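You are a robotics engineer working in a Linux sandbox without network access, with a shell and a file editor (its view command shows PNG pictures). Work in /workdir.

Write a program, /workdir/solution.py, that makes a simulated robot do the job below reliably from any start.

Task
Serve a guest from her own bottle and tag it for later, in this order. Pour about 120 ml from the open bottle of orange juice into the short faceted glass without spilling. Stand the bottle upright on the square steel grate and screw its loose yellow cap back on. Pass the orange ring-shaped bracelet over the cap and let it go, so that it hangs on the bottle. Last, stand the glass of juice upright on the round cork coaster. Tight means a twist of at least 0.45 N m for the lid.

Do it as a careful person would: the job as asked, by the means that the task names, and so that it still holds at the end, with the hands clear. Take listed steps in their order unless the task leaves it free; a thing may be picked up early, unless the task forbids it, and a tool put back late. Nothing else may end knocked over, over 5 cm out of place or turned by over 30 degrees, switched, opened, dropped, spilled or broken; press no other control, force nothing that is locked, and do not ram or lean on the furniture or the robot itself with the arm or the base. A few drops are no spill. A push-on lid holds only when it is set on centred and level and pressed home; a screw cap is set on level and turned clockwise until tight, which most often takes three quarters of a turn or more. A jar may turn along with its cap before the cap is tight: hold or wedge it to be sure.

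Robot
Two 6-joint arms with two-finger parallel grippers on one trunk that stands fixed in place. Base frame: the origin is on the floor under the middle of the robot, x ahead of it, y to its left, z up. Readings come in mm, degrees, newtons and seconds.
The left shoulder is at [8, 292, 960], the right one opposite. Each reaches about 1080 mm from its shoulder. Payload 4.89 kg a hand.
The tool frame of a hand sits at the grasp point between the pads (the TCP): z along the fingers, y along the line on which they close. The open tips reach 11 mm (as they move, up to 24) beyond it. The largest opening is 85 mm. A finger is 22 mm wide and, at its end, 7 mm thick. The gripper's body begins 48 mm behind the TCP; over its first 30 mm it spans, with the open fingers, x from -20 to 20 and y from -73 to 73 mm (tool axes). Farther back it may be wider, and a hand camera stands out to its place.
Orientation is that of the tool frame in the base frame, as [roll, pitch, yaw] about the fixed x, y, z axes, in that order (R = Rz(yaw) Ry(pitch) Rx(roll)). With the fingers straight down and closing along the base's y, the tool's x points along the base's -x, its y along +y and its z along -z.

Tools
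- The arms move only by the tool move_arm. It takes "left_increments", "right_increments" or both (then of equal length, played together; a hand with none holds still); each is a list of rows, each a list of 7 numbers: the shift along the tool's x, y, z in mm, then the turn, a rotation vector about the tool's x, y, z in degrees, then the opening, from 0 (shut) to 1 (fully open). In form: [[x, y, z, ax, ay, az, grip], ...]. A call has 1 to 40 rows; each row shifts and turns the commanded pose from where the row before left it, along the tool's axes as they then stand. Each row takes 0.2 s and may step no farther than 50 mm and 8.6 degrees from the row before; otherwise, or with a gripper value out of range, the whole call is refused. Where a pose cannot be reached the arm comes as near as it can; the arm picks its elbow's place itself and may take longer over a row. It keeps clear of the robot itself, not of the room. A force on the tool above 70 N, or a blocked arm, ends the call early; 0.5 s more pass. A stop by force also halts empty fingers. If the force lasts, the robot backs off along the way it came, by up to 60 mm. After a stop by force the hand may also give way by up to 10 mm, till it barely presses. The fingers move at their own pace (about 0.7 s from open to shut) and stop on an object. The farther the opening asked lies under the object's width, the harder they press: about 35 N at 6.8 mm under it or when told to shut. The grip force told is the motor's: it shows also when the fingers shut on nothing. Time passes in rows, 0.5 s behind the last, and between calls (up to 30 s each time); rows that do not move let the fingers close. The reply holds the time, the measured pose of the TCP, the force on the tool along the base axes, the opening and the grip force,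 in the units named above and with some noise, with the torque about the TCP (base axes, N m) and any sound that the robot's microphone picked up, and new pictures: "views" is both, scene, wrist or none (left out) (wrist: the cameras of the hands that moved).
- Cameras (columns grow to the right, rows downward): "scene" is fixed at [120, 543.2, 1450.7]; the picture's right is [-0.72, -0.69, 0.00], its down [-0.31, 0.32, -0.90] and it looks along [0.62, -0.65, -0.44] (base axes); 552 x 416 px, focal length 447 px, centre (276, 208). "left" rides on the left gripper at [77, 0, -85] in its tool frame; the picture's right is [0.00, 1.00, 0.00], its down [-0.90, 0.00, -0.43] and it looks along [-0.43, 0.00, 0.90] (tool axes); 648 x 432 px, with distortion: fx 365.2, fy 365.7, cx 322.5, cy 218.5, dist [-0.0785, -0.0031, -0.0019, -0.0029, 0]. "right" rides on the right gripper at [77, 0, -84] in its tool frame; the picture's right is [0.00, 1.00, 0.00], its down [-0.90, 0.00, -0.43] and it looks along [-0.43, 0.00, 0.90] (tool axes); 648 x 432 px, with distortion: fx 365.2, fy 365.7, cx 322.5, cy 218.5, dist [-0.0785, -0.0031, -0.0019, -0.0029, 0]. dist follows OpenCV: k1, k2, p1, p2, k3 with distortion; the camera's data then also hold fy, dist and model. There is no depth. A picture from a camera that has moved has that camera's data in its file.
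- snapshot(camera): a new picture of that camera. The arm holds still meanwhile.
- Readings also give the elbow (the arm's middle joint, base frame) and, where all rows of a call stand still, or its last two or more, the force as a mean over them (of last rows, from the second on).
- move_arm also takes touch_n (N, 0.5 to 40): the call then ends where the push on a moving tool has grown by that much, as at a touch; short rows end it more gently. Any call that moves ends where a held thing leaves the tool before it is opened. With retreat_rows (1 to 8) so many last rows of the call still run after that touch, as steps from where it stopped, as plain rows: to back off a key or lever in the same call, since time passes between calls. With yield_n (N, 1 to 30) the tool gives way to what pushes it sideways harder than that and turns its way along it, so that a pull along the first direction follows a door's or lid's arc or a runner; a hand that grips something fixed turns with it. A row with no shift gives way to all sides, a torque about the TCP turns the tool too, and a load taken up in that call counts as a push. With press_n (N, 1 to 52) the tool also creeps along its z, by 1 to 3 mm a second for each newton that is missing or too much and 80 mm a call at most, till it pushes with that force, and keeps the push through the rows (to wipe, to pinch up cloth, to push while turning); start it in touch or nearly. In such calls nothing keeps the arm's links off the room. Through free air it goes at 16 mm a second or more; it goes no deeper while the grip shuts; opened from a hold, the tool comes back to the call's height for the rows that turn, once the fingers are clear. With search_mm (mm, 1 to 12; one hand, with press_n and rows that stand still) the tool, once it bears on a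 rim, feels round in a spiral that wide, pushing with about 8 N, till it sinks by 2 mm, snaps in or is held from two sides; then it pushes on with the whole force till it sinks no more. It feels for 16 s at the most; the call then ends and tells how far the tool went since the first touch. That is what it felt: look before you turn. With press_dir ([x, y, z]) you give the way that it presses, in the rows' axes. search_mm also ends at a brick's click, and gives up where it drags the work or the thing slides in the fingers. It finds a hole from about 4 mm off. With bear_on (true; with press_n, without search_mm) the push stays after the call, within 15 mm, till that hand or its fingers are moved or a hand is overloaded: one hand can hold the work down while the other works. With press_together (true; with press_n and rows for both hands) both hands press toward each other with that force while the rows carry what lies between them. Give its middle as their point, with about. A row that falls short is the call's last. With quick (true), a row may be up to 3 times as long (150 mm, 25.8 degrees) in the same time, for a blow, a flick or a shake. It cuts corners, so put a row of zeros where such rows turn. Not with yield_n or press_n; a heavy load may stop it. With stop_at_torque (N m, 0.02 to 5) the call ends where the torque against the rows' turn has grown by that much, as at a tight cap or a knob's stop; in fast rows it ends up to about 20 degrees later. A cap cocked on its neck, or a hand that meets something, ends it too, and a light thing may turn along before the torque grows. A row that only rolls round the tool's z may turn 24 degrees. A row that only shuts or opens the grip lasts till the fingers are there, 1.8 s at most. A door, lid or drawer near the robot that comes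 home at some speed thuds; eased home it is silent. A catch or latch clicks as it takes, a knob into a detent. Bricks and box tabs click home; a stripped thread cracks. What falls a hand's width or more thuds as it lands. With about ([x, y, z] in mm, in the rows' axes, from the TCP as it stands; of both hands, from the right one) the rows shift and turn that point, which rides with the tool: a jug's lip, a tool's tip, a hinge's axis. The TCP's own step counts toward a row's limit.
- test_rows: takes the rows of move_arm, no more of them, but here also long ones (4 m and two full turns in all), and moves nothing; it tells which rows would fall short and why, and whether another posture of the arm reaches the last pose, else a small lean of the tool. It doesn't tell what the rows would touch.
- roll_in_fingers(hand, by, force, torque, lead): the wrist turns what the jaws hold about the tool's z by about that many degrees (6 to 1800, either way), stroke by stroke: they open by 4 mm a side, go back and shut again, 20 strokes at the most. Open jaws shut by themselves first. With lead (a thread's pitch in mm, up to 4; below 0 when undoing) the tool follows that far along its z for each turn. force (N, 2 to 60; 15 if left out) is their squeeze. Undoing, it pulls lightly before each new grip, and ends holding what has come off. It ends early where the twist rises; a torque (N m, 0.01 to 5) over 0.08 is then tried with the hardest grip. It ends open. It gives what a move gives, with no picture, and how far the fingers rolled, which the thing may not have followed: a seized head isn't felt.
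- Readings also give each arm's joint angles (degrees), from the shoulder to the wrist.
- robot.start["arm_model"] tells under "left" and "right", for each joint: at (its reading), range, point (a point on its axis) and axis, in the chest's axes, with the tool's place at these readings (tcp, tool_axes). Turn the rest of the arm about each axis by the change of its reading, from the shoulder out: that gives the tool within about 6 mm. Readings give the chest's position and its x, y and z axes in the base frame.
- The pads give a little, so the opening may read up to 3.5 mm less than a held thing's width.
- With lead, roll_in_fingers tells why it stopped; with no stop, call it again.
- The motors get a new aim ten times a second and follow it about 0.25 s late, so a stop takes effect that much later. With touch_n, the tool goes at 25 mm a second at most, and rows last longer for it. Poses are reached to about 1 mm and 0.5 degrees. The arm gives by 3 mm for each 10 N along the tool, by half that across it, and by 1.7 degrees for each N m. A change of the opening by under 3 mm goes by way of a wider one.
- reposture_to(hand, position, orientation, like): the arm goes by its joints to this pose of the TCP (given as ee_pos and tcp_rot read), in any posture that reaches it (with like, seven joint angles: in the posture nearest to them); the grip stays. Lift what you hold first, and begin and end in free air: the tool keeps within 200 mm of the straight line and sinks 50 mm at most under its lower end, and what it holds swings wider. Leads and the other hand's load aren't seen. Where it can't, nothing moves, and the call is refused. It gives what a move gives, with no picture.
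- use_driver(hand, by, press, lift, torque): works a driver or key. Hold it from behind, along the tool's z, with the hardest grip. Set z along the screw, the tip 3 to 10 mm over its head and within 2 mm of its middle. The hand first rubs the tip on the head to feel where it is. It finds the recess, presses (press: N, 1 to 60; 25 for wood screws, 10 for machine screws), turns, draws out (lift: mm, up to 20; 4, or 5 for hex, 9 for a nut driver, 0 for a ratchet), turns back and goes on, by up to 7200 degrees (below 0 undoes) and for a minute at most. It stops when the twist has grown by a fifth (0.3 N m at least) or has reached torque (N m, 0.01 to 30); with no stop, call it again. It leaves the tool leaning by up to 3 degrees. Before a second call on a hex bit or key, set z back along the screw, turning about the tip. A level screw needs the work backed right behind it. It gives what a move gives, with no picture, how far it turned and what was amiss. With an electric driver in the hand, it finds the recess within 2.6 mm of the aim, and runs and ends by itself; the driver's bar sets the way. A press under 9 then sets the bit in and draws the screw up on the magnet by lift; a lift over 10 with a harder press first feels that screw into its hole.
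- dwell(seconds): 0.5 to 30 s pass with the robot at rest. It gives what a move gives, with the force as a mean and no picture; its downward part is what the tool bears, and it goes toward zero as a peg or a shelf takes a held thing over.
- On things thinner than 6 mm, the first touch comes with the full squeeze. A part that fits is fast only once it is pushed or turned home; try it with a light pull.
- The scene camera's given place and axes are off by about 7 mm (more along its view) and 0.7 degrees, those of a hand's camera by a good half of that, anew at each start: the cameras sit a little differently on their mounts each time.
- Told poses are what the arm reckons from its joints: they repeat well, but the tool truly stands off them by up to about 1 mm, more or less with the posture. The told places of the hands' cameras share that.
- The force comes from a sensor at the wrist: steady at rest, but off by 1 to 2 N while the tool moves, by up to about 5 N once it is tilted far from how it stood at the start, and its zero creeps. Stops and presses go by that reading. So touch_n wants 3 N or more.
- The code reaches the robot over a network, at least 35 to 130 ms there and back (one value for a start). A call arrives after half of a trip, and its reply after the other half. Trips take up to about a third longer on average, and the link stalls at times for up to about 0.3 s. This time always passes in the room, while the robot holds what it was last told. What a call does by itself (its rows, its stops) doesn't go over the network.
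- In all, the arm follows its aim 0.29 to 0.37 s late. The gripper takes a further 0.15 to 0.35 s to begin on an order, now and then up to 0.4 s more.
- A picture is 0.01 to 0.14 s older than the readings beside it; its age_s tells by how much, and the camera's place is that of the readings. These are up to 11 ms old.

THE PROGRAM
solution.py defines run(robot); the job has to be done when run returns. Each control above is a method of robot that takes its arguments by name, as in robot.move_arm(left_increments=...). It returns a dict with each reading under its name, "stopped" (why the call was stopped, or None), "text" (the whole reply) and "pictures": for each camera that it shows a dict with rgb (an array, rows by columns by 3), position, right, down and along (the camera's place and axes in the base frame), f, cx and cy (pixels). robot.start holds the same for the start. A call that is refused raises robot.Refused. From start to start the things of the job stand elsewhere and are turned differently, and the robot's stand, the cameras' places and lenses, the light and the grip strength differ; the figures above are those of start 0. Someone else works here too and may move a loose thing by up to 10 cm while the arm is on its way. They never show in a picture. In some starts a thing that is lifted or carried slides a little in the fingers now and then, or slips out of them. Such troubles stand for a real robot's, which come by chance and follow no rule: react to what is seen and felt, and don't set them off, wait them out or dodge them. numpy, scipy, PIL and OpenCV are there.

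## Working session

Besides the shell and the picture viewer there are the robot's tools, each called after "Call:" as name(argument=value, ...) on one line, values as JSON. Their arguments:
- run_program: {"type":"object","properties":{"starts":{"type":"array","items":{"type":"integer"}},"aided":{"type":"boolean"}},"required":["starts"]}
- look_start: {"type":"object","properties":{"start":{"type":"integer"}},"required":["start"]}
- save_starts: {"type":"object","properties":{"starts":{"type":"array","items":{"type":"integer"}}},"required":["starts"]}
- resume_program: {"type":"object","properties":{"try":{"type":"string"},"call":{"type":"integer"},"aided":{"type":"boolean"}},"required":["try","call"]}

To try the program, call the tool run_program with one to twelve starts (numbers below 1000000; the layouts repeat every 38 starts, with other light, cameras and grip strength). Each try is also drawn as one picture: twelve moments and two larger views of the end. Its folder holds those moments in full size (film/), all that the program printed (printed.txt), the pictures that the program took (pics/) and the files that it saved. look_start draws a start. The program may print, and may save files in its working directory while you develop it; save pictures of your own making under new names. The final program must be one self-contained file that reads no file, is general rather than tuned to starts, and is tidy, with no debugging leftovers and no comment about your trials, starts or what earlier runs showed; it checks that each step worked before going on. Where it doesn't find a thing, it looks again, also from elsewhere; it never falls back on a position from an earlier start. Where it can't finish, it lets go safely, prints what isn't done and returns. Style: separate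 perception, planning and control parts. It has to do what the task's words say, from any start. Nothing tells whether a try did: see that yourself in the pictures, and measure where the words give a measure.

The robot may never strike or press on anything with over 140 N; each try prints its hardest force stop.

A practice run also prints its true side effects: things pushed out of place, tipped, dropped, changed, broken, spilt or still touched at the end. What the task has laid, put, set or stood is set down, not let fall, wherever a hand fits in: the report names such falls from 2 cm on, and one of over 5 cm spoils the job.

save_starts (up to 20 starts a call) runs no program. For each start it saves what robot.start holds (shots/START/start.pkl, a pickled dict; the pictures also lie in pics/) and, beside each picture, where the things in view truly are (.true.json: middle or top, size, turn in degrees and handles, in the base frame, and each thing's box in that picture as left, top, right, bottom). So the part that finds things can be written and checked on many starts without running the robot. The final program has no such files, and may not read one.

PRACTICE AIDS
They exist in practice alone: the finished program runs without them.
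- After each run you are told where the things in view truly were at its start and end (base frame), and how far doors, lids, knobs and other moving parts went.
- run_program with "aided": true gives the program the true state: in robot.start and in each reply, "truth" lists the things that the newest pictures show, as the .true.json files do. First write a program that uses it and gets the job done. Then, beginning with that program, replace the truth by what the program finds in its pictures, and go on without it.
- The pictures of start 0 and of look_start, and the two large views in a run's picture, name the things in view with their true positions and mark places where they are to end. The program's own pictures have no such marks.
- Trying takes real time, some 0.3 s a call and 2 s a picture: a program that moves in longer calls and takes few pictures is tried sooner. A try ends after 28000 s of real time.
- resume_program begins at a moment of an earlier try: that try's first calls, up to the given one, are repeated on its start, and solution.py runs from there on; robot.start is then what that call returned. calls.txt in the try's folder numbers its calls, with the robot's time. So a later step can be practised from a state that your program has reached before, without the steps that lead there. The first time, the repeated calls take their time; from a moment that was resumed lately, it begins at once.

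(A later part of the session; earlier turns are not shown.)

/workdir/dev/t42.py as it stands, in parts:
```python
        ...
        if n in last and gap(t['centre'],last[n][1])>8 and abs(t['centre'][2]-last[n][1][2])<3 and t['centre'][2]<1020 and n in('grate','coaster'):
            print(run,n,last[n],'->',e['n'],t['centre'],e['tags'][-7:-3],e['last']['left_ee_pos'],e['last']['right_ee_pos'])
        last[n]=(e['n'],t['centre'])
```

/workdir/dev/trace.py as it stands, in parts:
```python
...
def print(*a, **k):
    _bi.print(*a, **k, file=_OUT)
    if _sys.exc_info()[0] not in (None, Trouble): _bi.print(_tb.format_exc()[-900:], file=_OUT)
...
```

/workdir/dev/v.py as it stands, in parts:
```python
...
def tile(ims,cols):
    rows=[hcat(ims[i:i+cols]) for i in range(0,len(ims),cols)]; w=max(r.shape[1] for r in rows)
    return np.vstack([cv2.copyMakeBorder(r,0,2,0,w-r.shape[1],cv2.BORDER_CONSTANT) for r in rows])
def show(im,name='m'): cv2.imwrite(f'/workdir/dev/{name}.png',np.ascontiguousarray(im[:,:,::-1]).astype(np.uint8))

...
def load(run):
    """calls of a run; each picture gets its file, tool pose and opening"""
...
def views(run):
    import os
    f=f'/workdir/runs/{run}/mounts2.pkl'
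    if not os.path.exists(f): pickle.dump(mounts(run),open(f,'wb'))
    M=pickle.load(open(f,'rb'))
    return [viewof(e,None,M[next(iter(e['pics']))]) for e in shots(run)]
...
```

Call:
run_program(starts=[77,44,47,49,54,55,56,59], aided=true)

```text
start 77: the program ran to its end; ended at 457 s after 255 calls; force stops 0; side effects: none; picture: runs/016_start77/film.png
truly, at the start (base frame, mm): orange juice bottle middle [1062.0, -203.0, 1016.0], turned 101.0 degrees; faceted glass middle [1079.0, 174.0, 945.0], turned 65.0 degrees; drip tray grate middle [903.0, -29.0, 907.0], turned -121.0 degrees; guest bracelet middle [712.0, -306.0, 907.0], turned 109.0 degrees; coaster middle [884.0, 335.0, 903.0], turned 168.0 degrees
truly, at the end (base frame, mm): orange juice bottle middle [896.0, -26.0, 1030.0], turned 92.0 degrees; faceted glass middle [881.0, 336.0, 951.0], turned 85.0 degrees; drip tray grate middle [903.0, -29.0, 907.0], turned -121.0 degrees; guest bracelet middle [895.0, -23.0, 1101.0], turned 173.0 degrees; coaster middle [884.0, 335.0, 903.0], turned 168.0 degrees
truly, parts that move: lane six cup carrier slides from 0 (shut) to 607 (open) mm: 0 at the start, 0 to 0 on the way, 0 at the end
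 63.0:0 66.0:0 69.0:0 70.0:0 135 #72 hold bottle true-believed [-5.1  0.2 -0.7] tilt 70/70  SLID?
 71.0:0 72.0:0 73.0:0 74.0:13 141 #81 hold bottle true-believed [-4.5  0.2 -1.3] tilt 74/74  SLID?
 74.5:20 75.0:30 75.0:37 75.0:43 146 #90 hold bottle true-believed [-4.3  0.2 -0.2] tilt 75/75  SLID?
 75.0:45 75.5:48 76.0:50 76.5:61 151 #99 hold bottle true-believed [-4.3  0.9 -0.4] tilt 76/76  SLID?
 77.0:65 77.5:80 77.5:87 77.5:93 156 #108 hold bottle true-believed [-5.   0.8 -1. ] tilt 78/78  SLID?
 77.5:101 77.5:100 77.5:102 77.9:104 162 #117 hold bottle true-believed [-5.   0.1 -0.9] tilt 78/78  SLID?
 188 #134 hold bottle true-believed [-4.4  0.2  0.6] tilt 0/0  SLID?
 445 #249 ===== leave juice 115
calls 256 pics 91 wall 2069 cpu 23 sim 457.1

start 44: the program ran to its end; ended at 433 s after 255 calls; force stops 0; side effects: none; picture: runs/016_start44/film.png
truly, at the start (base frame, mm): orange juice bottle middle [936.0, -96.0, 1016.0], turned 35.0 degrees; faceted glass middle [926.0, 239.0, 945.0], turned 89.0 degrees; drip tray grate middle [720.0, 119.0, 907.0], turned -107.0 degrees; guest bracelet middle [806.0, -198.0, 907.0], turned 164.0 degrees; coaster middle [609.0, 380.0, 903.0], turned 128.0 degrees
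truly, at the end (base frame, mm): orange juice bottle middle [714.0, 119.0, 1030.0], turned 56.0 degrees; faceted glass middle [606.0, 378.0, 951.0], turned 111.0 degrees; drip tray grate middle [720.0, 119.0, 907.0], turned -107.0 degrees; guest bracelet middle [714.0, 121.0, 1100.0], turned 175.0 degrees; coaster middle [609.0, 380.0, 903.0], turned 128.0 degrees; lid middle [714.0, 119.0, 1143.0], turned -61.0 degrees
 170 #132 found cap [543.   26.7 900. ] err [-2.   0.7] TILT 180
 176 #135 spot l cap off 4.0 err [ 1.1 -1.9] TILT 180 
 178 #137 spot l cap off 0.5 err [ 1.3 -2.4] TILT 180 
 185 #142 hold cap true-believed [-1.8  2.3 -0.2] tilt 180/0  SLID?
Setback: the cap cannot be brought over the bottle.
 356 #219 hold ring true-believed [3.4 4.2 0.4] tilt 0/0  SLID?
 363 #221 hold ring true-believed [ 2.6  4.8 -0.2] tilt 1/0  SLID?
 422 #249 ===== leave juice 118
calls 256 pics 97 wall 1930 cpu 24 sim 432.9

start 47: the program ran to its end; ended at 327 s after 232 calls; force stops 0; side effects: used glass is still touched; picture: runs/016_start47/film.png
truly, at the start (base frame, mm): orange juice bottle middle [1059.0, -187.0, 1016.0], turned -52.0 degrees; faceted glass middle [866.0, 39.0, 945.0], turned -67.0 degrees; drip tray grate middle [671.0, 77.0, 907.0], turned 25.0 degrees; guest bracelet middle [770.0, -142.0, 907.0], turned 153.0 degrees; coaster middle [879.0, 306.0, 903.0], turned -97.0 degrees
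truly, at the end (base frame, mm): orange juice bottle middle [670.0, 72.0, 1030.0], turned -47.0 degrees; faceted glass middle [867.0, 39.0, 979.0], turned -67.0 degrees; drip tray grate middle [671.0, 77.0, 907.0], turned 25.0 degrees; guest bracelet middle [670.0, 73.0, 1101.0], turned -172.0 degrees; coaster middle [879.0, 306.0, 903.0], turned -97.0 degrees; lid middle [670.0, 72.0, 1143.0], turned -21.0 degrees
 300 #211 spot r coaster off inf err [-0.1 -2.1] MOVED?
Setback: reposture_to was refused: it found no way there; nothing moved.
Setback: there is no room to set the glass down.
Setback: there is no room to set the glass down.
Setback: there is no room to set the glass down.
 324 #228 ===== leave juice 114
While letting go: there is no room to set the glass down.
Not done: stand the glass on the coaster.
calls 232 pics 91 wall 1756 cpu 21 sim 327.4

start 49: the program ran to its end; ended at 388 s after 247 calls; force stops 0; side effects: none; picture: runs/016_start49/film.png
truly, at the start (base frame, mm): orange juice bottle middle [900.0, 12.0, 1016.0], turned 120.0 degrees; faceted glass middle [913.0, 275.0, 945.0], turned -117.0 degrees; drip tray grate middle [480.0, 131.0, 907.0], turned -89.0 degrees; guest bracelet middle [442.0, -233.0, 907.0], turned -8.0 degrees; coaster middle [511.0, 272.0, 903.0], turned -81.0 degrees
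truly, at the end (base frame, mm): orange juice bottle middle [480.0, 127.0, 1030.0], turned 160.0 degrees; faceted glass middle [510.0, 270.0, 951.0], turned -108.0 degrees; drip tray grate middle [480.0, 131.0, 907.0], turned -89.0 degrees; guest bracelet middle [479.0, 125.0, 1102.0], turned -3.0 degrees; coaster middle [511.0, 272.0, 903.0], turned -81.0 degrees; lid middle [480.0, 127.0, 1143.0], turned 49.0 degrees
truly, parts that move: lane six cup carrier slides from 0 (shut) to 607 (open) mm: 0 at the start, 0 to 0 on the way, 0 at the end
  62 #34 spot r glass off inf err [1.2 0.6] MOVED?
Setback: the cap is not to be seen on the bottle.
Setback: the cap is not to be seen on the bottle.
 377 #241 ===== leave juice 115
calls 248 pics 99 wall 1876 cpu 26 sim 387.8

start 54: the program ran to its end; ended at 300 s after 196 calls; force stops 0; side effects: none; picture: runs/016_start54/film.png
truly, at the start (base frame, mm): orange juice bottle middle [921.0, -167.0, 1016.0], turned 108.0 degrees; faceted glass middle [886.0, 43.0, 945.0], turned 60.0 degrees; drip tray grate middle [706.0, -1.0, 907.0], turned -92.0 degrees; guest bracelet middle [657.0, -394.0, 907.0], turned -134.0 degrees; coaster middle [639.0, 179.0, 903.0], turned -112.0 degrees; lid middle [578.0, -100.0, 907.0], turned -90.0 degrees
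truly, at the end (base frame, mm): orange juice bottle middle [706.0, -4.0, 1030.0], turned 126.0 degrees; faceted glass middle [638.0, 179.0, 951.0], turned 85.0 degrees; drip tray grate middle [706.0, -1.0, 907.0], turned -92.0 degrees; guest bracelet middle [704.0, -4.0, 1101.0], turned -89.0 degrees; coaster middle [639.0, 179.0, 903.0], turned -112.0 degrees
 290 #190 ===== leave juice 112
calls 197 pics 81 wall 1626 cpu 19 sim 300.4

start 55: the program ran to its end; ended at 551 s after 352 calls; force stops 0; side effects: none; picture: runs/016_start55/film.png
truly, at the start (base frame, mm): orange juice bottle middle [988.0, 199.0, 1016.0], turned -147.0 degrees; faceted glass middle [862.0, 229.0, 945.0], turned 37.0 degrees; drip tray grate middle [634.0, -7.0, 907.0], turned 94.0 degrees; guest bracelet middle [767.0, -144.0, 907.0], turned -179.0 degrees; coaster middle [639.0, 149.0, 903.0], turned 83.0 degrees
truly, at the end (base frame, mm): orange juice bottle middle [630.0, -5.0, 1030.0], turned 149.0 degrees; faceted glass middle [633.0, 149.0, 951.0], turned 17.0 degrees; drip tray grate middle [634.0, -7.0, 907.0], turned 94.0 degrees; guest bracelet middle [629.0, -3.0, 1101.0], turned 171.0 degrees; coaster middle [639.0, 149.0, 903.0], turned 83.0 degrees; lid middle [630.0, -5.0, 1143.0], turned 126.0 degrees
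 523 #333 spot l glass off 13.1 err [  9.1 -14.2] MOVED?
 530 #338 spot l glass off 57.5 err [75.8 -2.7] MOVED?
 535 #341 spot l glass off 73.0 err [ 2.1 -8.1] MOVED?
 539 #344 spot l glass off 17.0 err [15.8  1.8] MOVED?
 542 #346 spot l glass off 21.1 err [36.6 -1.7] MOVED?
Setback: the glass could not be taken.
 545 #347 ===== leave juice 120
Not done: stand the glass on the coaster.
calls 353 pics 134 wall 2179 cpu 35 sim 551.3

start 56: the program ran to its end; ended at 323 s after 213 calls; force stops 0; side effects: none; picture: runs/016_start56/film.png
truly, at the start (base frame, mm): orange juice bottle middle [965.0, 61.0, 1016.0], turned -13.0 degrees; faceted glass middle [1014.0, -86.0, 945.0], turned 62.0 degrees; drip tray grate middle [805.0, 131.0, 907.0], turned 21.0 degrees; guest bracelet middle [700.0, -352.0, 907.0], turned -168.0 degrees; coaster middle [597.0, 160.0, 903.0], turned -80.0 degrees
truly, at the end (base frame, mm): orange juice bottle middle [797.0, 137.0, 1030.0], turned -26.0 degrees; faceted glass middle [587.0, 151.0, 951.0], turned 89.0 degrees; drip tray grate middle [805.0, 131.0, 907.0], turned 21.0 degrees; guest bracelet middle [796.0, 139.0, 1101.0], turned -138.0 degrees; coaster middle [597.0, 160.0, 903.0], turned -80.0 degrees
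 74.5:19 74.5:31 74.5:31 74.5:34  84 #69 hold bottle true-believed [-4.1 -0.7 -0.6] tilt 74/74  SLID?
 75.0:39 75.5:44 76.0:50 76.5:58  89 #78 hold bottle true-believed [-4.1 -1.2  0.5] tilt 76/76  SLID?
 77.0:64 77.5:76 77.5:84 77.5:92  93 #87 hold bottle true-believed [-4.  -1.3 -0.6] tilt 77/77  SLID?
 77.5:94 77.5:97 77.5:98 77.9:101  97 #96 hold bottle true-believed [-4.2 -1.6 -0.2] tilt 78/78  SLID?
 77.9:105 77.9:112 77.9:111 77.9:118 102 #105 hold bottle true-believed [-4.2 -0.6 -0.5] tilt 78/78  SLID?
 293 #197 hold glass true-believed [-6.2 -3.   0.2] tilt 0/0  SLID?
 302 #201 hold glass true-believed [-5.2 -5.7 -0.1] tilt 0/0  SLID?
 313 #207 ===== leave juice 117
calls 214 pics 88 wall 1767 cpu 19 sim 323.1

start 59: the program ran to its end; ended at 350 s after 236 calls; force stops 0; side effects: none; picture: runs/016_start59/film.png
truly, at the start (base frame, mm): orange juice bottle middle [537.0, -20.0, 1016.0], turned -80.0 degrees; faceted glass middle [850.0, -120.0, 945.0], turned 169.0 degrees; drip tray grate middle [695.0, 51.0, 907.0], turned -52.0 degrees; guest bracelet middle [705.0, -333.0, 907.0], turned -128.0 degrees; coaster middle [811.0, 237.0, 903.0], turned -111.0 degrees; lid middle [566.0, -100.0, 907.0], turned -90.0 degrees
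truly, at the end (base frame, mm): orange juice bottle middle [694.0, 53.0, 1030.0], turned -56.0 degrees; faceted glass middle [812.0, 237.0, 951.0], turned -101.0 degrees; drip tray grate middle [695.0, 51.0, 907.0], turned -52.0 degrees; guest bracelet middle [691.0, 52.0, 1100.0], turned -87.0 degrees; coaster middle [811.0, 237.0, 903.0], turned -111.0 degrees; lid middle [694.0, 53.0, 1143.0], turned 22.0 degrees
 322 #218 spot r coaster off inf err [0.2 0.1] MOVED?
 340 #230 ===== leave juice 113
calls 237 pics 96 wall 1778 cpu 22 sim 350.0
```

```bash
cd /workdir; cat dev/t16.py; cat dev/v.py; for s in 47 55 59; do echo == $s; ls runs/016_start$s | head; grep -v screw runs/016_start$s/trace.txt | tail -32 | cut -c1-180; done
```

```text
exec(open('/workdir/dev/v.py').read())
run=sys.argv[1]; idx=[int(a) for a in sys.argv[2:]]
ims=[]
for v in views(run):
    if v.e['n'] in idx:
        im=v.rgb.astype(np.uint8).copy(); cv2.putText(im,'#%d %s'%(v.e['n'],v.side),(3,15),0,0.5,(255,255,0)); ims.append(im)
show(tile(ims,2 if len(ims)<5 else 3))
import pickle,json,sys,glob,time,warnings
for f in ('a_base','b_see_core','b_see_things'): exec(open(f'/workdir/src/{f}.py').read())
np.set_printoptions(precision=3,suppress=True,linewidth=200)
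def toolof(r,c):
    T=shift(r[c+'_ee_pos']); T[:3,:3]=Rotation.from_euler('xyz',r[c+'_tcp_rot'],degrees=True).as_matrix(); return T
def oldlog(run):
    out=[]
    for e in pickle.load(open(f'/workdir/runs/{run}/log.pkl','rb')):
        for c,p in e['r']['pictures'].items():
            if c!='scene': out.append((c,p,toolof(e['last'],c),e['last'][c+'_grip_width'],e['tag']))
    return out
def upright(v,xy,z0,z1,half,k=4,img=None,foot=900):
    d=unit(np.r_[np.array(xy[:2])-v.eye[:2],0]); r=np.cross(d,UP)
    a,z=np.meshgrid(np.arange(-half,half,1/k),np.arange(z1,z0,-1/k))
    u,w=v.project(np.r_[xy[:2],foot]+a[...,None]*r+z[...,None]*UP)
    im=cv2.remap((v.rgb if img is None else img).astype(np.uint8),u.astype(np.float32),w.astype(np.float32),cv2.INTER_CUBIC)
    for zz in range(int(z0),int(z1)):
        if zz%10==0:
            y=int((z1-zz)*k); cv2.line(im,(0,y),(12,y),(255,255,255)); cv2.putText(im,str(zz),(14,y+3),0,0.35,(255,255,0))
    for aa in range(-half,half):
        if aa%10==0: x=int((aa+half)*k); cv2.line(im,(x,0),(x,10),(255,255,255)); cv2.line(im,(x,im.shape[0]-10),(x,im.shape[0]),(255,255,255))
    return im
def crop(v,centre,half_mm,size=400,img=None,pts=None,gain=1.0,label=None):
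    u,w=v.project(np.asarray(centre,float)); h=half_mm/v.pixel_size(np.asarray(centre,float)); k=size/2/h
    A=np.array([[k,0,size/2-k*u],[0,k,size/2-k*w]],float)
    im=cv2.warpAffine(np.clip((v.rgb if img is None else img)*gain,0,255).astype(np.uint8),A,(size,size),flags=cv2.INTER_CUBIC)
    if pts is not None:
        pu,pw=v.project(pts.reshape(-1,3))
        for a,b in zip(pu,pw):
            if np.isfinite(a+b): cv2.circle(im,(int((a*k+A[0,2])*16),int((b*k+A[1,2])*16)),14,(0,255,0),-1,cv2.LINE_AA,4)
    if label: cv2.putText(im,str(label),(3,12),0,0.4,(255,255,0))
    return im
def stretch(im,g=9):
    f=(im[...,0]+im[...,1])/2; f=f-cv2.GaussianBlur(f,(0,0),6); return np.repeat(np.clip(128+f*g,0,255)[...,None],3,2)
def hcat(ims):
    h=max(i.shape[0] for i in ims); return np.hstack([cv2.copyMakeBorder(i,0,h-i.shape[0],0,2,cv2.BORDER_CONSTANT) for i in ims])
def tile(ims,cols):
    rows=[hcat(ims[i:i+cols]) for i in range(0,len(ims),cols)]; w=max(r.shape[1] for r in rows)
    return np.vstack([cv2.copyMakeBorder(r,0,2,0,w-r.shape[1],cv2.BORDER_CONSTANT) for r in rows])
def show(im,name='m'): cv2.imwrite(f'/workdir/dev/{name}.png',np.ascontiguousarray(im[:,:,::-1]).astype(np.uint8))

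_LOGS={}
def load(run):
    """calls of a run; each picture gets its file, tool pose and opening"""
    if run in _LOGS: return _LOGS[run]
    d=f'/workdir/runs/{run}'; L=pickle.load(open(d+'/log.pkl','rb'))
    files=[f for f in sorted(glob.glob(d+'/pics/*.png')) if not f.split('/')[-1].startswith('000_')]
    last=None; T={}; k=0; n=-1
    for e in L:
        if e['call']=='note': continue
        n+=1; e['n']=n
        if 'left_ee_pos' in e['r']: last=e['r']
        e['last']=last
        if e['pics']: T={**T,**e['truth']}
        e['known']=T
        for c,p in sorted(e['pics'].items()):
            if e['call']=='start': p['file']=d+f'/pics/000_{c}.png'
            else: p['file']=files[k]; k+=1; assert p['file'].endswith(c+'.png'),(p['file'],c)
    _LOGS[run]=L; return L
def viewof(e,c=None,mount=None):
    c=c or next(iter(e['pics'])); p=dict(e['pics'][c]); p['rgb']=cv2.imread(p['file'])[:,:,::-1]; T=toolof(e['last'],c)
    v=View(p,T,e['last'][c+'_grip_width'],told_mount(p,T) if mount is None else mount); v.side=c; v.e=e; return v
def shots(run): return [e for e in load(run) if e['call']=='snapshot' and 'scene' not in e['pics']]
def feet(e):
    out={}
    for n,t in e['known'].items():
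        if n in HEIGHT: out[n]=Place(np.array([*t['centre'][:2],t['foot_top_z'][0]]),t['yaw']+(90 if n=='ring' else 0))
    return out
def mounts(run):
    S=shots(run); out={}
    for c in SIDES:
        vs=[viewof(e) for e in S if c in e['pics'] and e['last'][c+'_grip_width']>84.5][:5]
        if vs: e=load(run)[0]; out[c]=mount_from_pads(vs,told_mount(e['pics'][c],toolof(e['r'],c)))
    return out
def views(run):
    import os
    f=f'/workdir/runs/{run}/mounts2.pkl'
    if not os.path.exists(f): pickle.dump(mounts(run),open(f,'wb'))
    M=pickle.load(open(f,'rb'))
    return [viewof(e,None,M[next(iter(e['pics']))]) for e in shots(run)]
def visible(v,p,m=30):
    u,w=v.project(np.asarray(p,float)); return m<u<648-m and m<w<432-m and not v.hidden[int(w),int(u)]
def brightness(rgb): return np.log(smooth(rgb[..., 0] + rgb[..., 1], 0.6) + 20)
== 47
calls.txt
film
film.png
log.pkl
pics
printed.txt
solution.py
trace.txt
peck aim [0. 0.] after []
 165 #145 release cap at [-0.7 -0.1 -0.3]
on bottle? cap True score 0.64 off 1.9
 169 #148 ===== tighten_cap juice 114
 189 #156 spot r bottle off 1.4 err [1.2 0.2] yaw -3 
 193 #159 spot r bottle off 0.0 err [1.2 0.2] yaw -3 
 198 #162 seized bottle right dip -0 width 73.2 force 43.4
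 202 #164 cap seen, off 0.9 err [ 0.4 -0.4] yaw -3 [671.0, 72.0, 1146.0, 0]
 231 #177 cap seen, off 1.9 err [1.1 1.5] yaw -3 [670.0, 72.0, 1143.0, 0]
 231 #177 ===== hang_bracelet juice 114
 246 #182 spot r ring off 0.9 err [-0.8 -2. ] 
 250 #185 spot r ring off 0.0 err [-0.8 -2. ] 
 254 #188 seized ring right dip 75 width 68.5 force 44.1
 256 #190 hold ring true-believed [ 1.8 -0.8 -0.1] tilt 0/0  
 262 #192 hold ring true-believed [1.6 0.3 0.1] tilt 0/0  
 262 #192 cap seen, off 2.8 err [-0.9 -0.4] yaw -3 [670.0, 72.0, 1143.0, 0]
 269 #195 release ring at [0.1 1.2 1.5]
on bottle? ring True score 0.31 off 2.0
 274 #198 ===== serve_glass juice 114
 286 #203 spot l glass off 4.8 err [ 1.3 -0.9] 
 289 #205 spot l glass off 2.4 err [-0.1  1.1] 
 295 #207 seized glass left dip 16 width 73.2 force 43.5
 297 #209 hold glass true-believed [ 0.7 -0.8  0.4] tilt 0/0  
 300 #211 spot r coaster off inf err [-0.1 -2.1] MOVED?
Setback: reposture_to was refused: it found no way there; nothing moved.
Setback: there is no room to set the glass down.
Setback: there is no room to set the glass down.
Setback: there is no room to set the glass down.
 324 #228 ===== leave juice 114
While letting go: there is no room to set the glass down.
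Not done: stand the glass on the coaster.
calls 232 pics 91 wall 1756 cpu 21 sim 327.4
== 55
calls.txt
film
film.png
log.pkl
pics
printed.txt
solution.py
trace.txt
 435 #273 spot l glass off 27.4 err [14.6 -3.4] MOVED?
 438 #276 spot l glass off 8.8 err [  9.4 -10.5] 
 441 #278 spot l glass off inf err [  9.4 -10.5] MOVED?
 449 #283 found glass [634.4 151.7 900. ] err [1.4 2.7]
 457 #287 spot l glass off 14.8 err [16.1  1.4] MOVED?
 461 #290 spot l glass off 22.7 err [38.7 -1.7] MOVED?
 466 #293 spot l glass off 26.1 err [ 16.4 -15.3] MOVED?
Setback: the glass could not be taken.
 473 #297 ===== serve_glass juice 120
 474 #299 spot l glass off 1.5 err [ 15.1 -14.5] 
 477 #301 spot l glass off inf err [ 15.1 -14.5] MOVED?
 485 #306 found glass [635.1 151.9 900. ] err [2.1 2.9]
 491 #309 spot l glass off 31.5 err [ 30.3 -11.1] MOVED?
 494 #312 spot l glass off 8.4 err [22.8 -7.4] 
 497 #314 spot l glass off 18.3 err [41.  -8.9] MOVED?
 501 #317 spot l glass off 35.9 err [  5.7 -15. ] MOVED?
 505 #320 spot l glass off 22.5 err [26.  -5.3] MOVED?
Setback: the glass could not be taken.
 512 #324 ===== serve_glass juice 120
 513 #326 spot l glass off 3.5 err [22.5 -6. ] 
 516 #328 spot l glass off 17.8 err [40.2 -4.6] MOVED?
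 520 #331 spot l glass off 19.5 err [ 21.9 -11.3] MOVED?
 523 #333 spot l glass off 13.1 err [  9.1 -14.2] MOVED?
 527 #336 spot l glass off 8.6 err [ 17.6 -13.6] 
 530 #338 spot l glass off 57.5 err [75.8 -2.7] MOVED?
 535 #341 spot l glass off 73.0 err [ 2.1 -8.1] MOVED?
 539 #344 spot l glass off 17.0 err [15.8  1.8] MOVED?
 542 #346 spot l glass off 21.1 err [36.6 -1.7] MOVED?
Setback: the glass could not be taken.
 545 #347 ===== leave juice 120
Not done: stand the glass on the coaster.
calls 353 pics 134 wall 2179 cpu 35 sim 551.3
== 59
calls.txt
film
film.png
log.pkl
pics
printed.txt
solution.py
trace.txt
 178 #149 spot r bottle off 2.7 err [5.3 3.1] yaw -0 
 185 #152 seized bottle right dip -0 width 73.3 force 40.6
 188 #154 cap seen, off 2.4 err [ 0.6 -1.4] yaw 0 [694.0, 53.0, 1146.0, 0]
 216 #167 cap seen, off 1.4 err [ 0.1 -0.1] yaw 1 [694.0, 53.0, 1143.0, 0]
 216 #167 ===== hang_bracelet juice 113
 232 #172 spot r ring off 4.5 err [ 0.4 -1.5] 
 235 #175 spot r ring off 0.7 err [ 0.4 -0.8] 
 239 #178 seized ring right dip 75 width 64.1 force 40.3
 242 #180 hold ring true-believed [ 0.1  1.  -0.3] tilt 0/0  
 247 #182 hold ring true-believed [-0.6  0.9 -0.2] tilt 0/0  
 247 #182 cap seen, off 2.9 err [-2.5 -1.5] yaw 1 [694.0, 53.0, 1143.0, 0]
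 255 #185 release ring at [0.5 0.1 1. ]
on bottle? ring True score 0.38 off 1.8
 259 #188 ===== serve_glass juice 113
 270 #193 spot r glass off 5.9 err [3.  3.1] 
 273 #195 spot r glass off 2.4 err [3.7 0.8] 
 279 #197 seized glass right dip 16 width 73.6 force 40.5
 281 #199 hold glass true-believed [-3.  -1.1 -0.3] tilt 0/0  
 284 #201 hold glass true-believed [-1.3 -2.9 -0.6] tilt 0/0  
 295 #205 spot r glass off 3.9 err [1.3 2.8] 
 307 #210 spot l glass off 2.8 err [-1.4  1.8] 
 310 #212 spot l glass off 1.5 err [-1.6  0.4] 
 316 #214 seized glass left dip 16 width 74.0 force 40.0
 318 #216 hold glass true-believed [ 0.5 -1.2  0.2] tilt 0/0  
 322 #218 spot r coaster off inf err [0.2 0.1] MOVED?
 325 #222 found coaster [812.6 240.7 900. ] err [1.6 3.7]
 330 #224 hold glass true-believed [ 1.2 -0.4 -0.2] tilt 0/0  
same? coaster True seen 0.84 corr 0.93 
same? coaster True seen 0.12 corr 0.83 
 340 #230 spot l glass off 1.3 err [-0.6  0. ] 
 340 #230 ===== leave juice 113
calls 237 pics 96 wall 1778 cpu 22 sim 350.0
```

```bash
cd /workdir; grep -v screw runs/016_start55/trace.txt | tail -62 | head -32 | cut -c1-180; python dev/t16.py 016_start55 273 276 278 287 290 299
```

```text
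 310 #203 hold ring true-believed [ 1.1  3.6 -0.3] tilt 0/0  
 316 #205 hold ring true-believed [0.8 2.7 0. ] tilt 0/0  
 316 #205 cap seen, off 5.1 err [-2.5 -2.7] yaw -4 [630.0, -4.0, 1143.0, 0]
 324 #208 release ring at [ 0.1 -0.7  5. ]
on bottle? ring True score 0.25 off 0.7
 329 #211 ===== serve_glass juice 120
 336 #214 spot l glass off 13.3 err [ 6.5 -8.4] MOVED?
 340 #217 spot l glass off 8.3 err [ 2.7 -1. ] 
 346 #219 seized glass left dip 16 width 73.2 force 42.8
 348 #221 hold glass true-believed [-2.1  1.4 -0.1] tilt 0/0  
 351 #223 spot r coaster off 1.5 err [-3.6 -1.6] 
 357 #225 hold glass true-believed [-2.4  1.3 -0.3] tilt 0/0  
same? coaster True seen 0.28 corr 0.74 
same? coaster True seen 0.13 corr 0.71 
 368 #231 spot l glass off 3.6 err [ 2.4 -1.4] 
 368 #231 ===== serve_glass juice 120
 372 #233 spot l glass off 3.4 err [15.5 -3. ] 
 375 #235 spot l glass off 23.9 err [39.1  0.1] MOVED?
 379 #238 spot l glass off 34.6 err [ 11.9 -21.4] MOVED?
 383 #241 spot l glass off 8.1 err [ 15.1 -14. ] 
 386 #243 spot l glass off inf err [ 15.1 -14. ] MOVED?
 394 #248 found glass [635.1 151.2 900. ] err [2.1 2.2]
 402 #252 spot l glass off 11.1 err [ 5.3 -8.5] 
 405 #254 spot l glass off inf err [ 5.3 -8.5] MOVED?
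 413 #259 found glass [634.8 152.1 900. ] err [1.8 3.1]
 419 #262 spot l glass off 26.7 err [27.2 -5.1] MOVED?
Setback: the glass could not be taken.
 426 #266 ===== serve_glass juice 120
 428 #268 spot l glass off 14.9 err [ 17.1 -16.1] MOVED?
 430 #270 spot l glass off 22.2 err [ 39.3 -15.2] MOVED?
 435 #273 spot l glass off 27.4 err [14.6 -3.4] MOVED?
 438 #276 spot l glass off 8.8 err [  9.4 -10.5] 
```

View /workdir/dev/m.png

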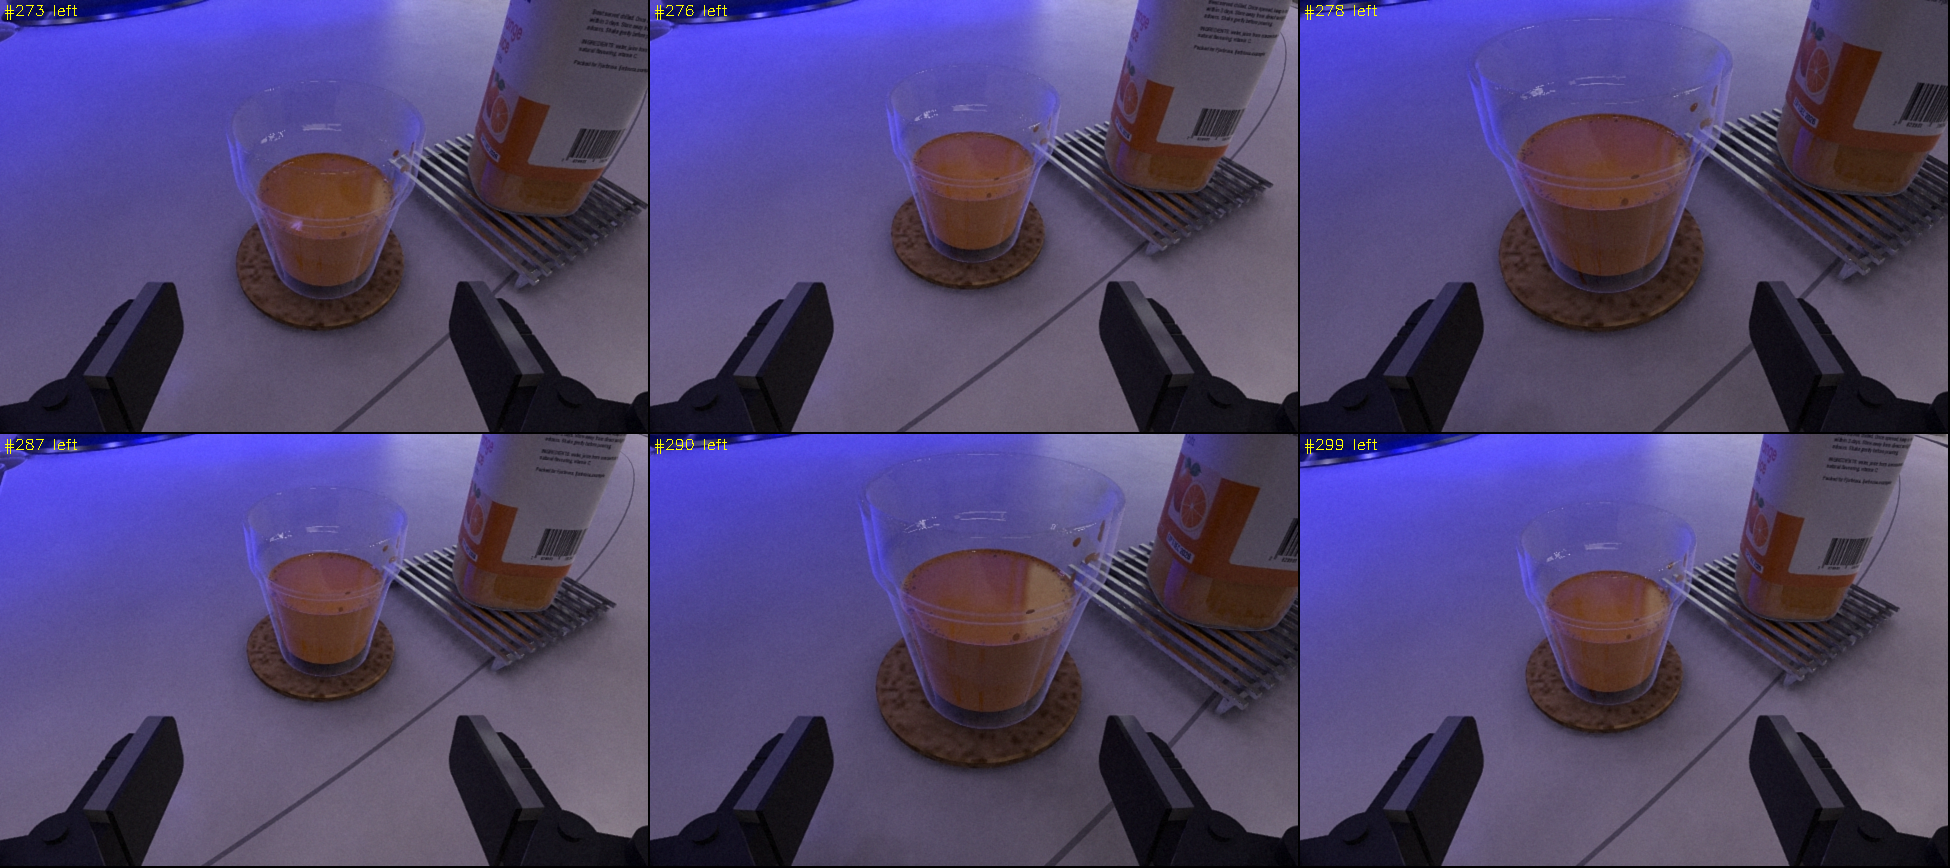

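```bash
cd /workdir; cat > dev/t51.py <<'E'
exec(open('/workdir/dev/v.py').read())
ims=[]
for run,idx in (('016_start47',(211,213,215)),('016_start59',(218,220,222)),('016_start49',(34,))):
    for v in views(run):
        if v.e['n'] in idx:
            im=v.rgb.astype(np.uint8).copy(); cv2.putText(im,'%s #%d %s'%(run,v.e['n'],v.side),(3,15),0,0.5,(255,255,0)); ims.append(im)
show(tile(ims,3))
E
python dev/t51.py; sed -n 205,232p runs/016_start47/calls.txt | cut -c1-150; grep -v screw runs/016_start49/trace.txt | grep -v "hold bottle" | head -70 | cut -c1-160
```

```text
205 289.2 s snapshot
206 292.9 s move_arm
207 294.7 s move_arm
208 296.8 s move_arm
209 296.8 s snapshot
210 300.2 s move_arm
211 300.2 s snapshot
212 302.5 s move_arm
213 302.5 s snapshot
214 304.5 s move_arm
215 304.6 s snapshot
216 307.7 s move_arm
217 307.8 s snapshot
218 309.8 s move_arm
219 309.8 s snapshot
220 311.5 s move_arm
221 311.6 s snapshot
222 314.1 s move_arm
223 316.7 s dwell
224 317.6 s move_arm
225 320.1 s dwell
226 321.0 s move_arm
227 323.5 s dwell
228 324.4 s move_arm
229 325.2 s move_arm
230 326.0 s move_arm
231 327.4 s move_arm
  35 #23 found bottle [900.7  11.6 900. ] err [ 0.7 -0.4] yaw 1
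  35 #23 found grate [481.6 126.9 900. ] err [ 1.6 -4.1]
  35 #23 found coaster [508.8 270.7 900. ] err [-2.2 -1.3]
  35 #23 found cap [597.8  14.9 900. ] err [-2.2 -1.1]
  35 #23 found ring [ 440.  -232.8  900. ] err [-2.   0.2]
  35 #23 found glass [914.2 275.6 900. ] err [1.2 0.6]
  35 #23 ===== pour juice 0
  46 #25 spot l bottle off 2.8 err [ 2.2 -2.8] yaw 1 
  49 #27 spot l bottle off 0.1 err [ 2.2 -2.8] yaw 1 
  55 #30 seized bottle left dip 0 width 73.3 force 24.4
  62 #34 spot r glass off inf err [1.2 0.6] MOVED?
  66 #38 found glass [913.9 279.2 900. ] err [0.9 4.2]
  75 #42 spot r glass off 2.9 err [0.5 1.3] 
 77.9:108 78.3:115 78.3:116
 117 #109 ===== stand_bottle juice 115
 122 #111 spot r grate off 2.3 err [ 1.6 -4.1] 
same? grate True seen 0.60 corr 0.87 
same? grate True seen 0.49 corr 0.87 
 139 #119 spot l bottle off 0.3 err [ 1.5 -0.8] yaw 0 
 139 #119 ===== set_cap_on juice 115
 153 #124 spot r cap off 1.3 err [-0.9 -0.8] 
 156 #126 spot r cap off 0.4 err [-0.7 -0.4] 
 160 #129 seized cap right dip 90 width 40.0 force 24.6
 163 #131 hold cap true-believed [ 0.4 -0.1  0. ] tilt 0/0  
upside down? False [600.0, 15.0, 942.0, 0]
 170 #134 hold cap true-believed [0.3 0.7 0.4] tilt 0/0  
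 170 #134 collar err [ 0.1 -0.1] yaw 0
 172 #136 hold cap true-believed [0.3 0.  0.5] tilt 0/0  
 172 #136 collar err [-0.1 -0.1] yaw 0
peck aim [0. 0.] after []
 176 #138 release cap at [-0.   0.6 -0.7]
on bottle? cap True score 0.68 off 2.4
 180 #141 ===== tighten_cap juice 115
 187 #144 spot l bottle off 1.2 err [ 2.  -0.6] yaw 0 
 192 #147 spot l bottle off 0.2 err [ 1.8 -0.6] yaw 0 
 198 #150 seized bottle left dip 0 width 73.3 force 24.4
Setback: the cap is not to be seen on the bottle.
 218 #160 found bottle [480.3 127.4 914. ] err [1.3 0.4] yaw -3
 218 #160 ===== tighten_cap juice 115
 224 #163 spot l bottle off 0.9 err [2.2 0.2] yaw -3 
 227 #165 spot l bottle off 0.4 err [ 2.1 -0.2] yaw -3 
 232 #168 seized bottle left dip -0 width 73.3 force 25.1
Setback: the cap is not to be seen on the bottle.
 253 #178 found bottle [480.6 127.7 914. ] err [ 1.6 -0.3] yaw -2
 253 #178 ===== tighten_cap juice 115
 259 #181 spot l bottle off 1.5 err [3.  0.2] yaw -2 
 262 #183 spot l bottle off 1.1 err [ 2.7 -0.8] yaw -2 
 268 #186 seized bottle left dip 0 width 73.3 force 25.5
 273 #188 cap seen, off 5.1 err [ 6.  -0.8] yaw -1 [479.0, 128.0, 1146.0, 0]
 302 #201 cap seen, off 5.5 err [-0.3  1.7] yaw -0 [480.0, 127.0, 1143.0, 0]
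 302 #201 ===== hang_bracelet juice 115
 309 #204 spot r ring off 2.5 err [-0.1  1.8] 
 312 #206 spot r ring off 0.3 err [-0.1  2.2] 
 316 #209 seized ring right dip 90 width 64.0 force 24.2
 318 #211 hold ring true-believed [-1.  -2.4  0.1] tilt 0/0  
 324 #213 hold ring true-believed [-0.6 -2.   0.2] tilt 0/0  
 324 #213 cap seen, off 3.0 err [-1.1 -1.1] yaw -0 [480.0, 127.0, 1143.0, 0]
 333 #217 release ring at [ 0.1 -0.5  2.7]
on bottle? ring True score 0.27 off 0.3
 337 #220 ===== serve_glass juice 115
 344 #223 spot l glass off 3.0 err [ 3.  -0.3] 
 347 #225 spot l glass off 4.3 err [-1.2  0. ] 
 353 #227 seized glass left dip 16 width 73.0 force 25.0
 355 #229 hold glass true-believed [ 2.3 -1.2  0. ] tilt 0/0  
 360 #232 spot r coaster off 4.4 err [-2.2 -1.3] 
 366 #235 hold glass true-believed [ 2.2 -0.3  0.7] tilt 0/0  
same? coaster True seen 0.36 corr 0.98 
same? coaster True seen 0.15 corr 0.92 
 377 #241 spot l glass off 3.4 err [-1.7  0.5] 
 377 #241 ===== leave juice 115
```

View /workdir/dev/m.png

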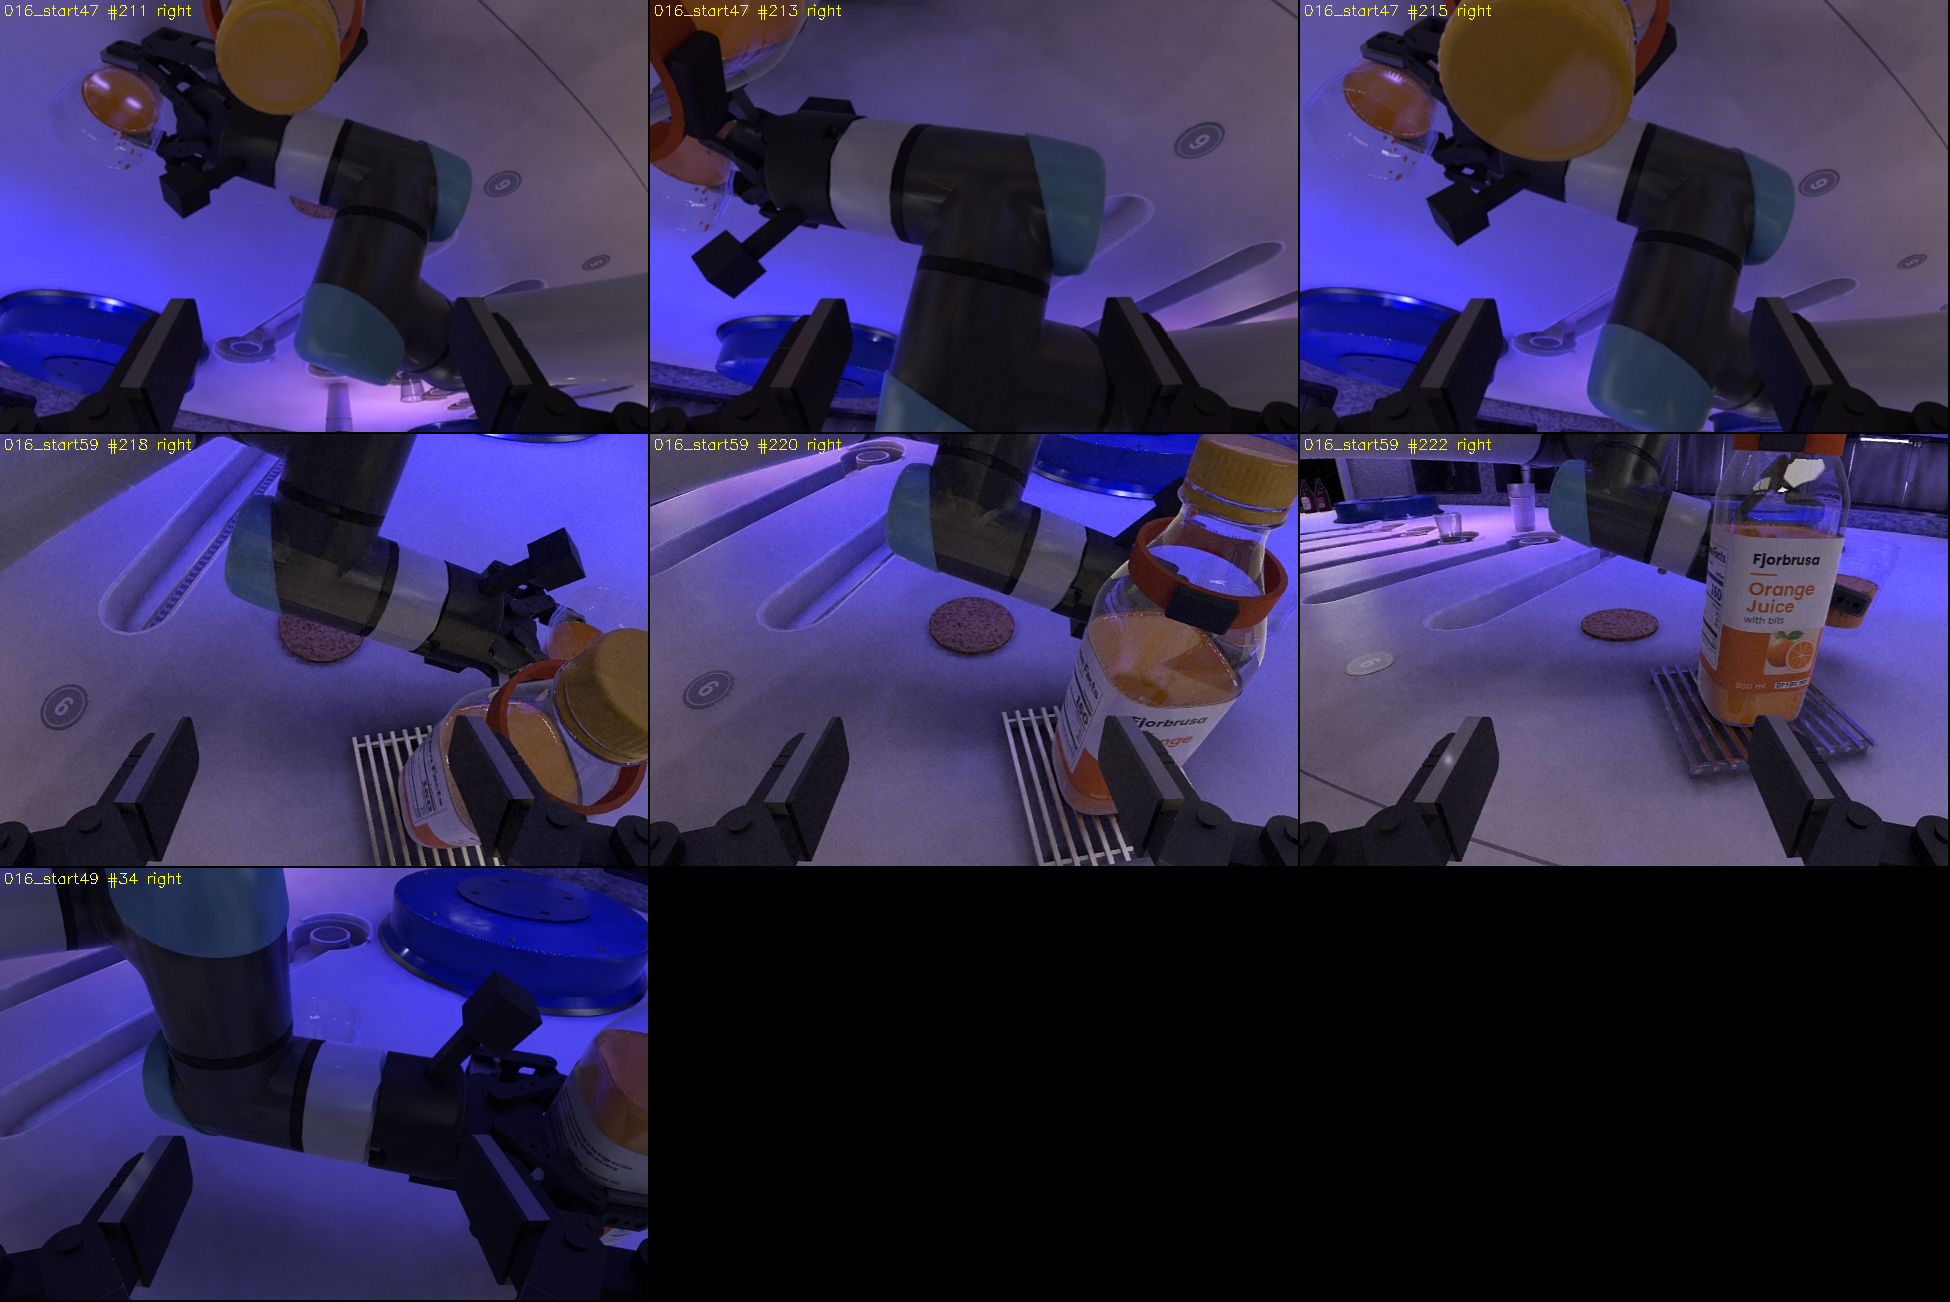

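```bash
cd /workdir; cat > dev/t51.py <<'E'
exec(open('/workdir/dev/v.py').read())
ims=[]
for run,idx in (('016_start49',(152,170,188,201)),('016_start55',(231,)),('016_start56',(199,203,207))):
    for v in views(run):
        if v.e['n'] in idx:
            im=v.rgb.astype(np.uint8).copy(); im[v.hidden>0]//=2; cv2.putText(im,'%s #%d %s'%(run,v.e['n'],v.side),(3,15),0,0.5,(255,255,0)); ims.append(im)
show(tile(ims,3))
L=[e for e in load('016_start47') if e['call']!='note']
for e in L[216:224]:
    r=e['last']; print(e['n'],e['call'],e['tags'][-5:],r['right_ee_pos'],r['right_joint angles'])
print(r['left_ee_pos'],r['left_elbow'],r['left_joint angles'])
E
python dev/t51.py; grep -v screw runs/016_start56/trace.txt | tail -14 | cut -c1-160;  grep -v screw runs/016_start56/trace.txt | grep -A8 "== stand_bottle" | cut -c1-160; grep screw runs/016_start49/trace.txt
```

```text
216 move_arm ['go_to_any', 'move', 'follow', 'send', '_call'] [380.7, -90.9, 1260.2] [28.8, -4.7, 0.0, 77.1, 72.5, 90.0, 43.6]
217 snapshot ['g', 'search_counter:coaster', 'overview', 'view', 'picture'] [380.7, -90.9, 1260.2] [28.8, -4.7, 0.0, 77.1, 72.5, 90.0, 43.6]
218 move_arm ['go_to_any', 'move', 'follow', 'send', '_call'] [590.5, -90.5, 1228.3] [19.4, 18.4, 0.0, 55.6, 73.6, 90.0, 34.6]
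219 snapshot ['g', 'search_counter:coaster', 'overview', 'view', 'picture'] [590.5, -90.5, 1228.3] [19.4, 18.4, 0.0, 55.6, 73.6, 90.0, 34.6]
220 move_arm ['go_to_any', 'move', 'follow', 'send', '_call'] [739.8, -88.9, 1200.7] [19.3, 28.0, 0.0, 52.5, 97.4, 101.0, 32.5]
221 snapshot ['g', 'search_counter:coaster', 'overview', 'view', 'picture'] [739.8, -88.9, 1200.7] [19.3, 28.0, 0.0, 52.5, 97.4, 101.0, 32.5]
222 move_arm ['go_to_any', 'move', 'follow', 'send', '_call'] [399.2, -239.7, 1288.8] [7.5, -13.6, 0.0, 79.9, 66.5, 89.9, 7.3]
223 dwell ['work', 'recover', 'wait', '_call'] [399.8, -240.7, 1289.2] [7.4, -13.5, 0.0, 79.7, 66.3, 90.0, 7.2]
[862.9, 45.2, 974.3] [398.1, 388.1, 1216.0] [4.3, 52.9, 0.0, 49.4, -12.0, -42.1, -18.6]
 268 #185 release ring at [-0.2  0.6  1. ]
on bottle? ring True score 0.00 off 33.8
 273 #188 ===== serve_glass juice 117
 281 #191 spot r glass off 4.9 err [3.  2.2] 
 284 #193 spot r glass off 4.3 err [6.2 5.1] 
 290 #195 seized glass right dip 12 width 74.5 force 27.7
 293 #197 hold glass true-believed [-6.2 -3.   0.2] tilt 0/0  SLID?
 296 #199 spot l coaster off 5.0 err [-3.7 -2.3] 
 302 #201 hold glass true-believed [-5.2 -5.7 -0.1] tilt 0/0  SLID?
same? coaster True seen 0.35 corr 0.95 
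same? coaster True seen 0.17 corr 0.92 
 313 #207 spot r glass off 4.7 err [5.3 5.1] 
 313 #207 ===== leave juice 117
calls 214 pics 88 wall 1767 cpu 19 sim 323.1
 112 #111 ===== stand_bottle juice 117
 115 #113 spot r grate off 2.9 err [-0.8  2.8] 
 119 #115 hold bottle true-believed [-3.1  1.  -0.4] tilt 0/0  
same? grate True seen 0.48 corr 0.85 
same? grate True seen 0.32 corr 0.78 
 130 #121 spot l bottle off 1.0 err [ 3.8 -1.5] yaw -1 
 130 #121 ===== set_cap_on juice 117
 144 #126 spot l cap off 3.4 err [-1.4  1.9] 
 147 #128 spot l cap off 0.4 err [-1.4  2.4] 
  screw 190 tz 0.02 z 1162.1 roll 51 [-7.4 -0.4  7.9]
  screw 110 STOP tz -0.35 z 1161.3 roll 110 [-0.6  0.6 -0.5]
  screw 4 tz 0.37 z 1161.3 roll 112 [ 0.2 -0.1 -0.3]
  screw 4 tz 0.47 z 1161.3 roll 117 [ 2.5 -0.6 -1.1]
  screw 4 tz 0.58 z 1161.3 roll 120 [ 2.5  0.5 -0.1]
  screw 4 tz 0.66 z 1161.1 roll 124 [ 2.8 -0.8 -0.4]
```

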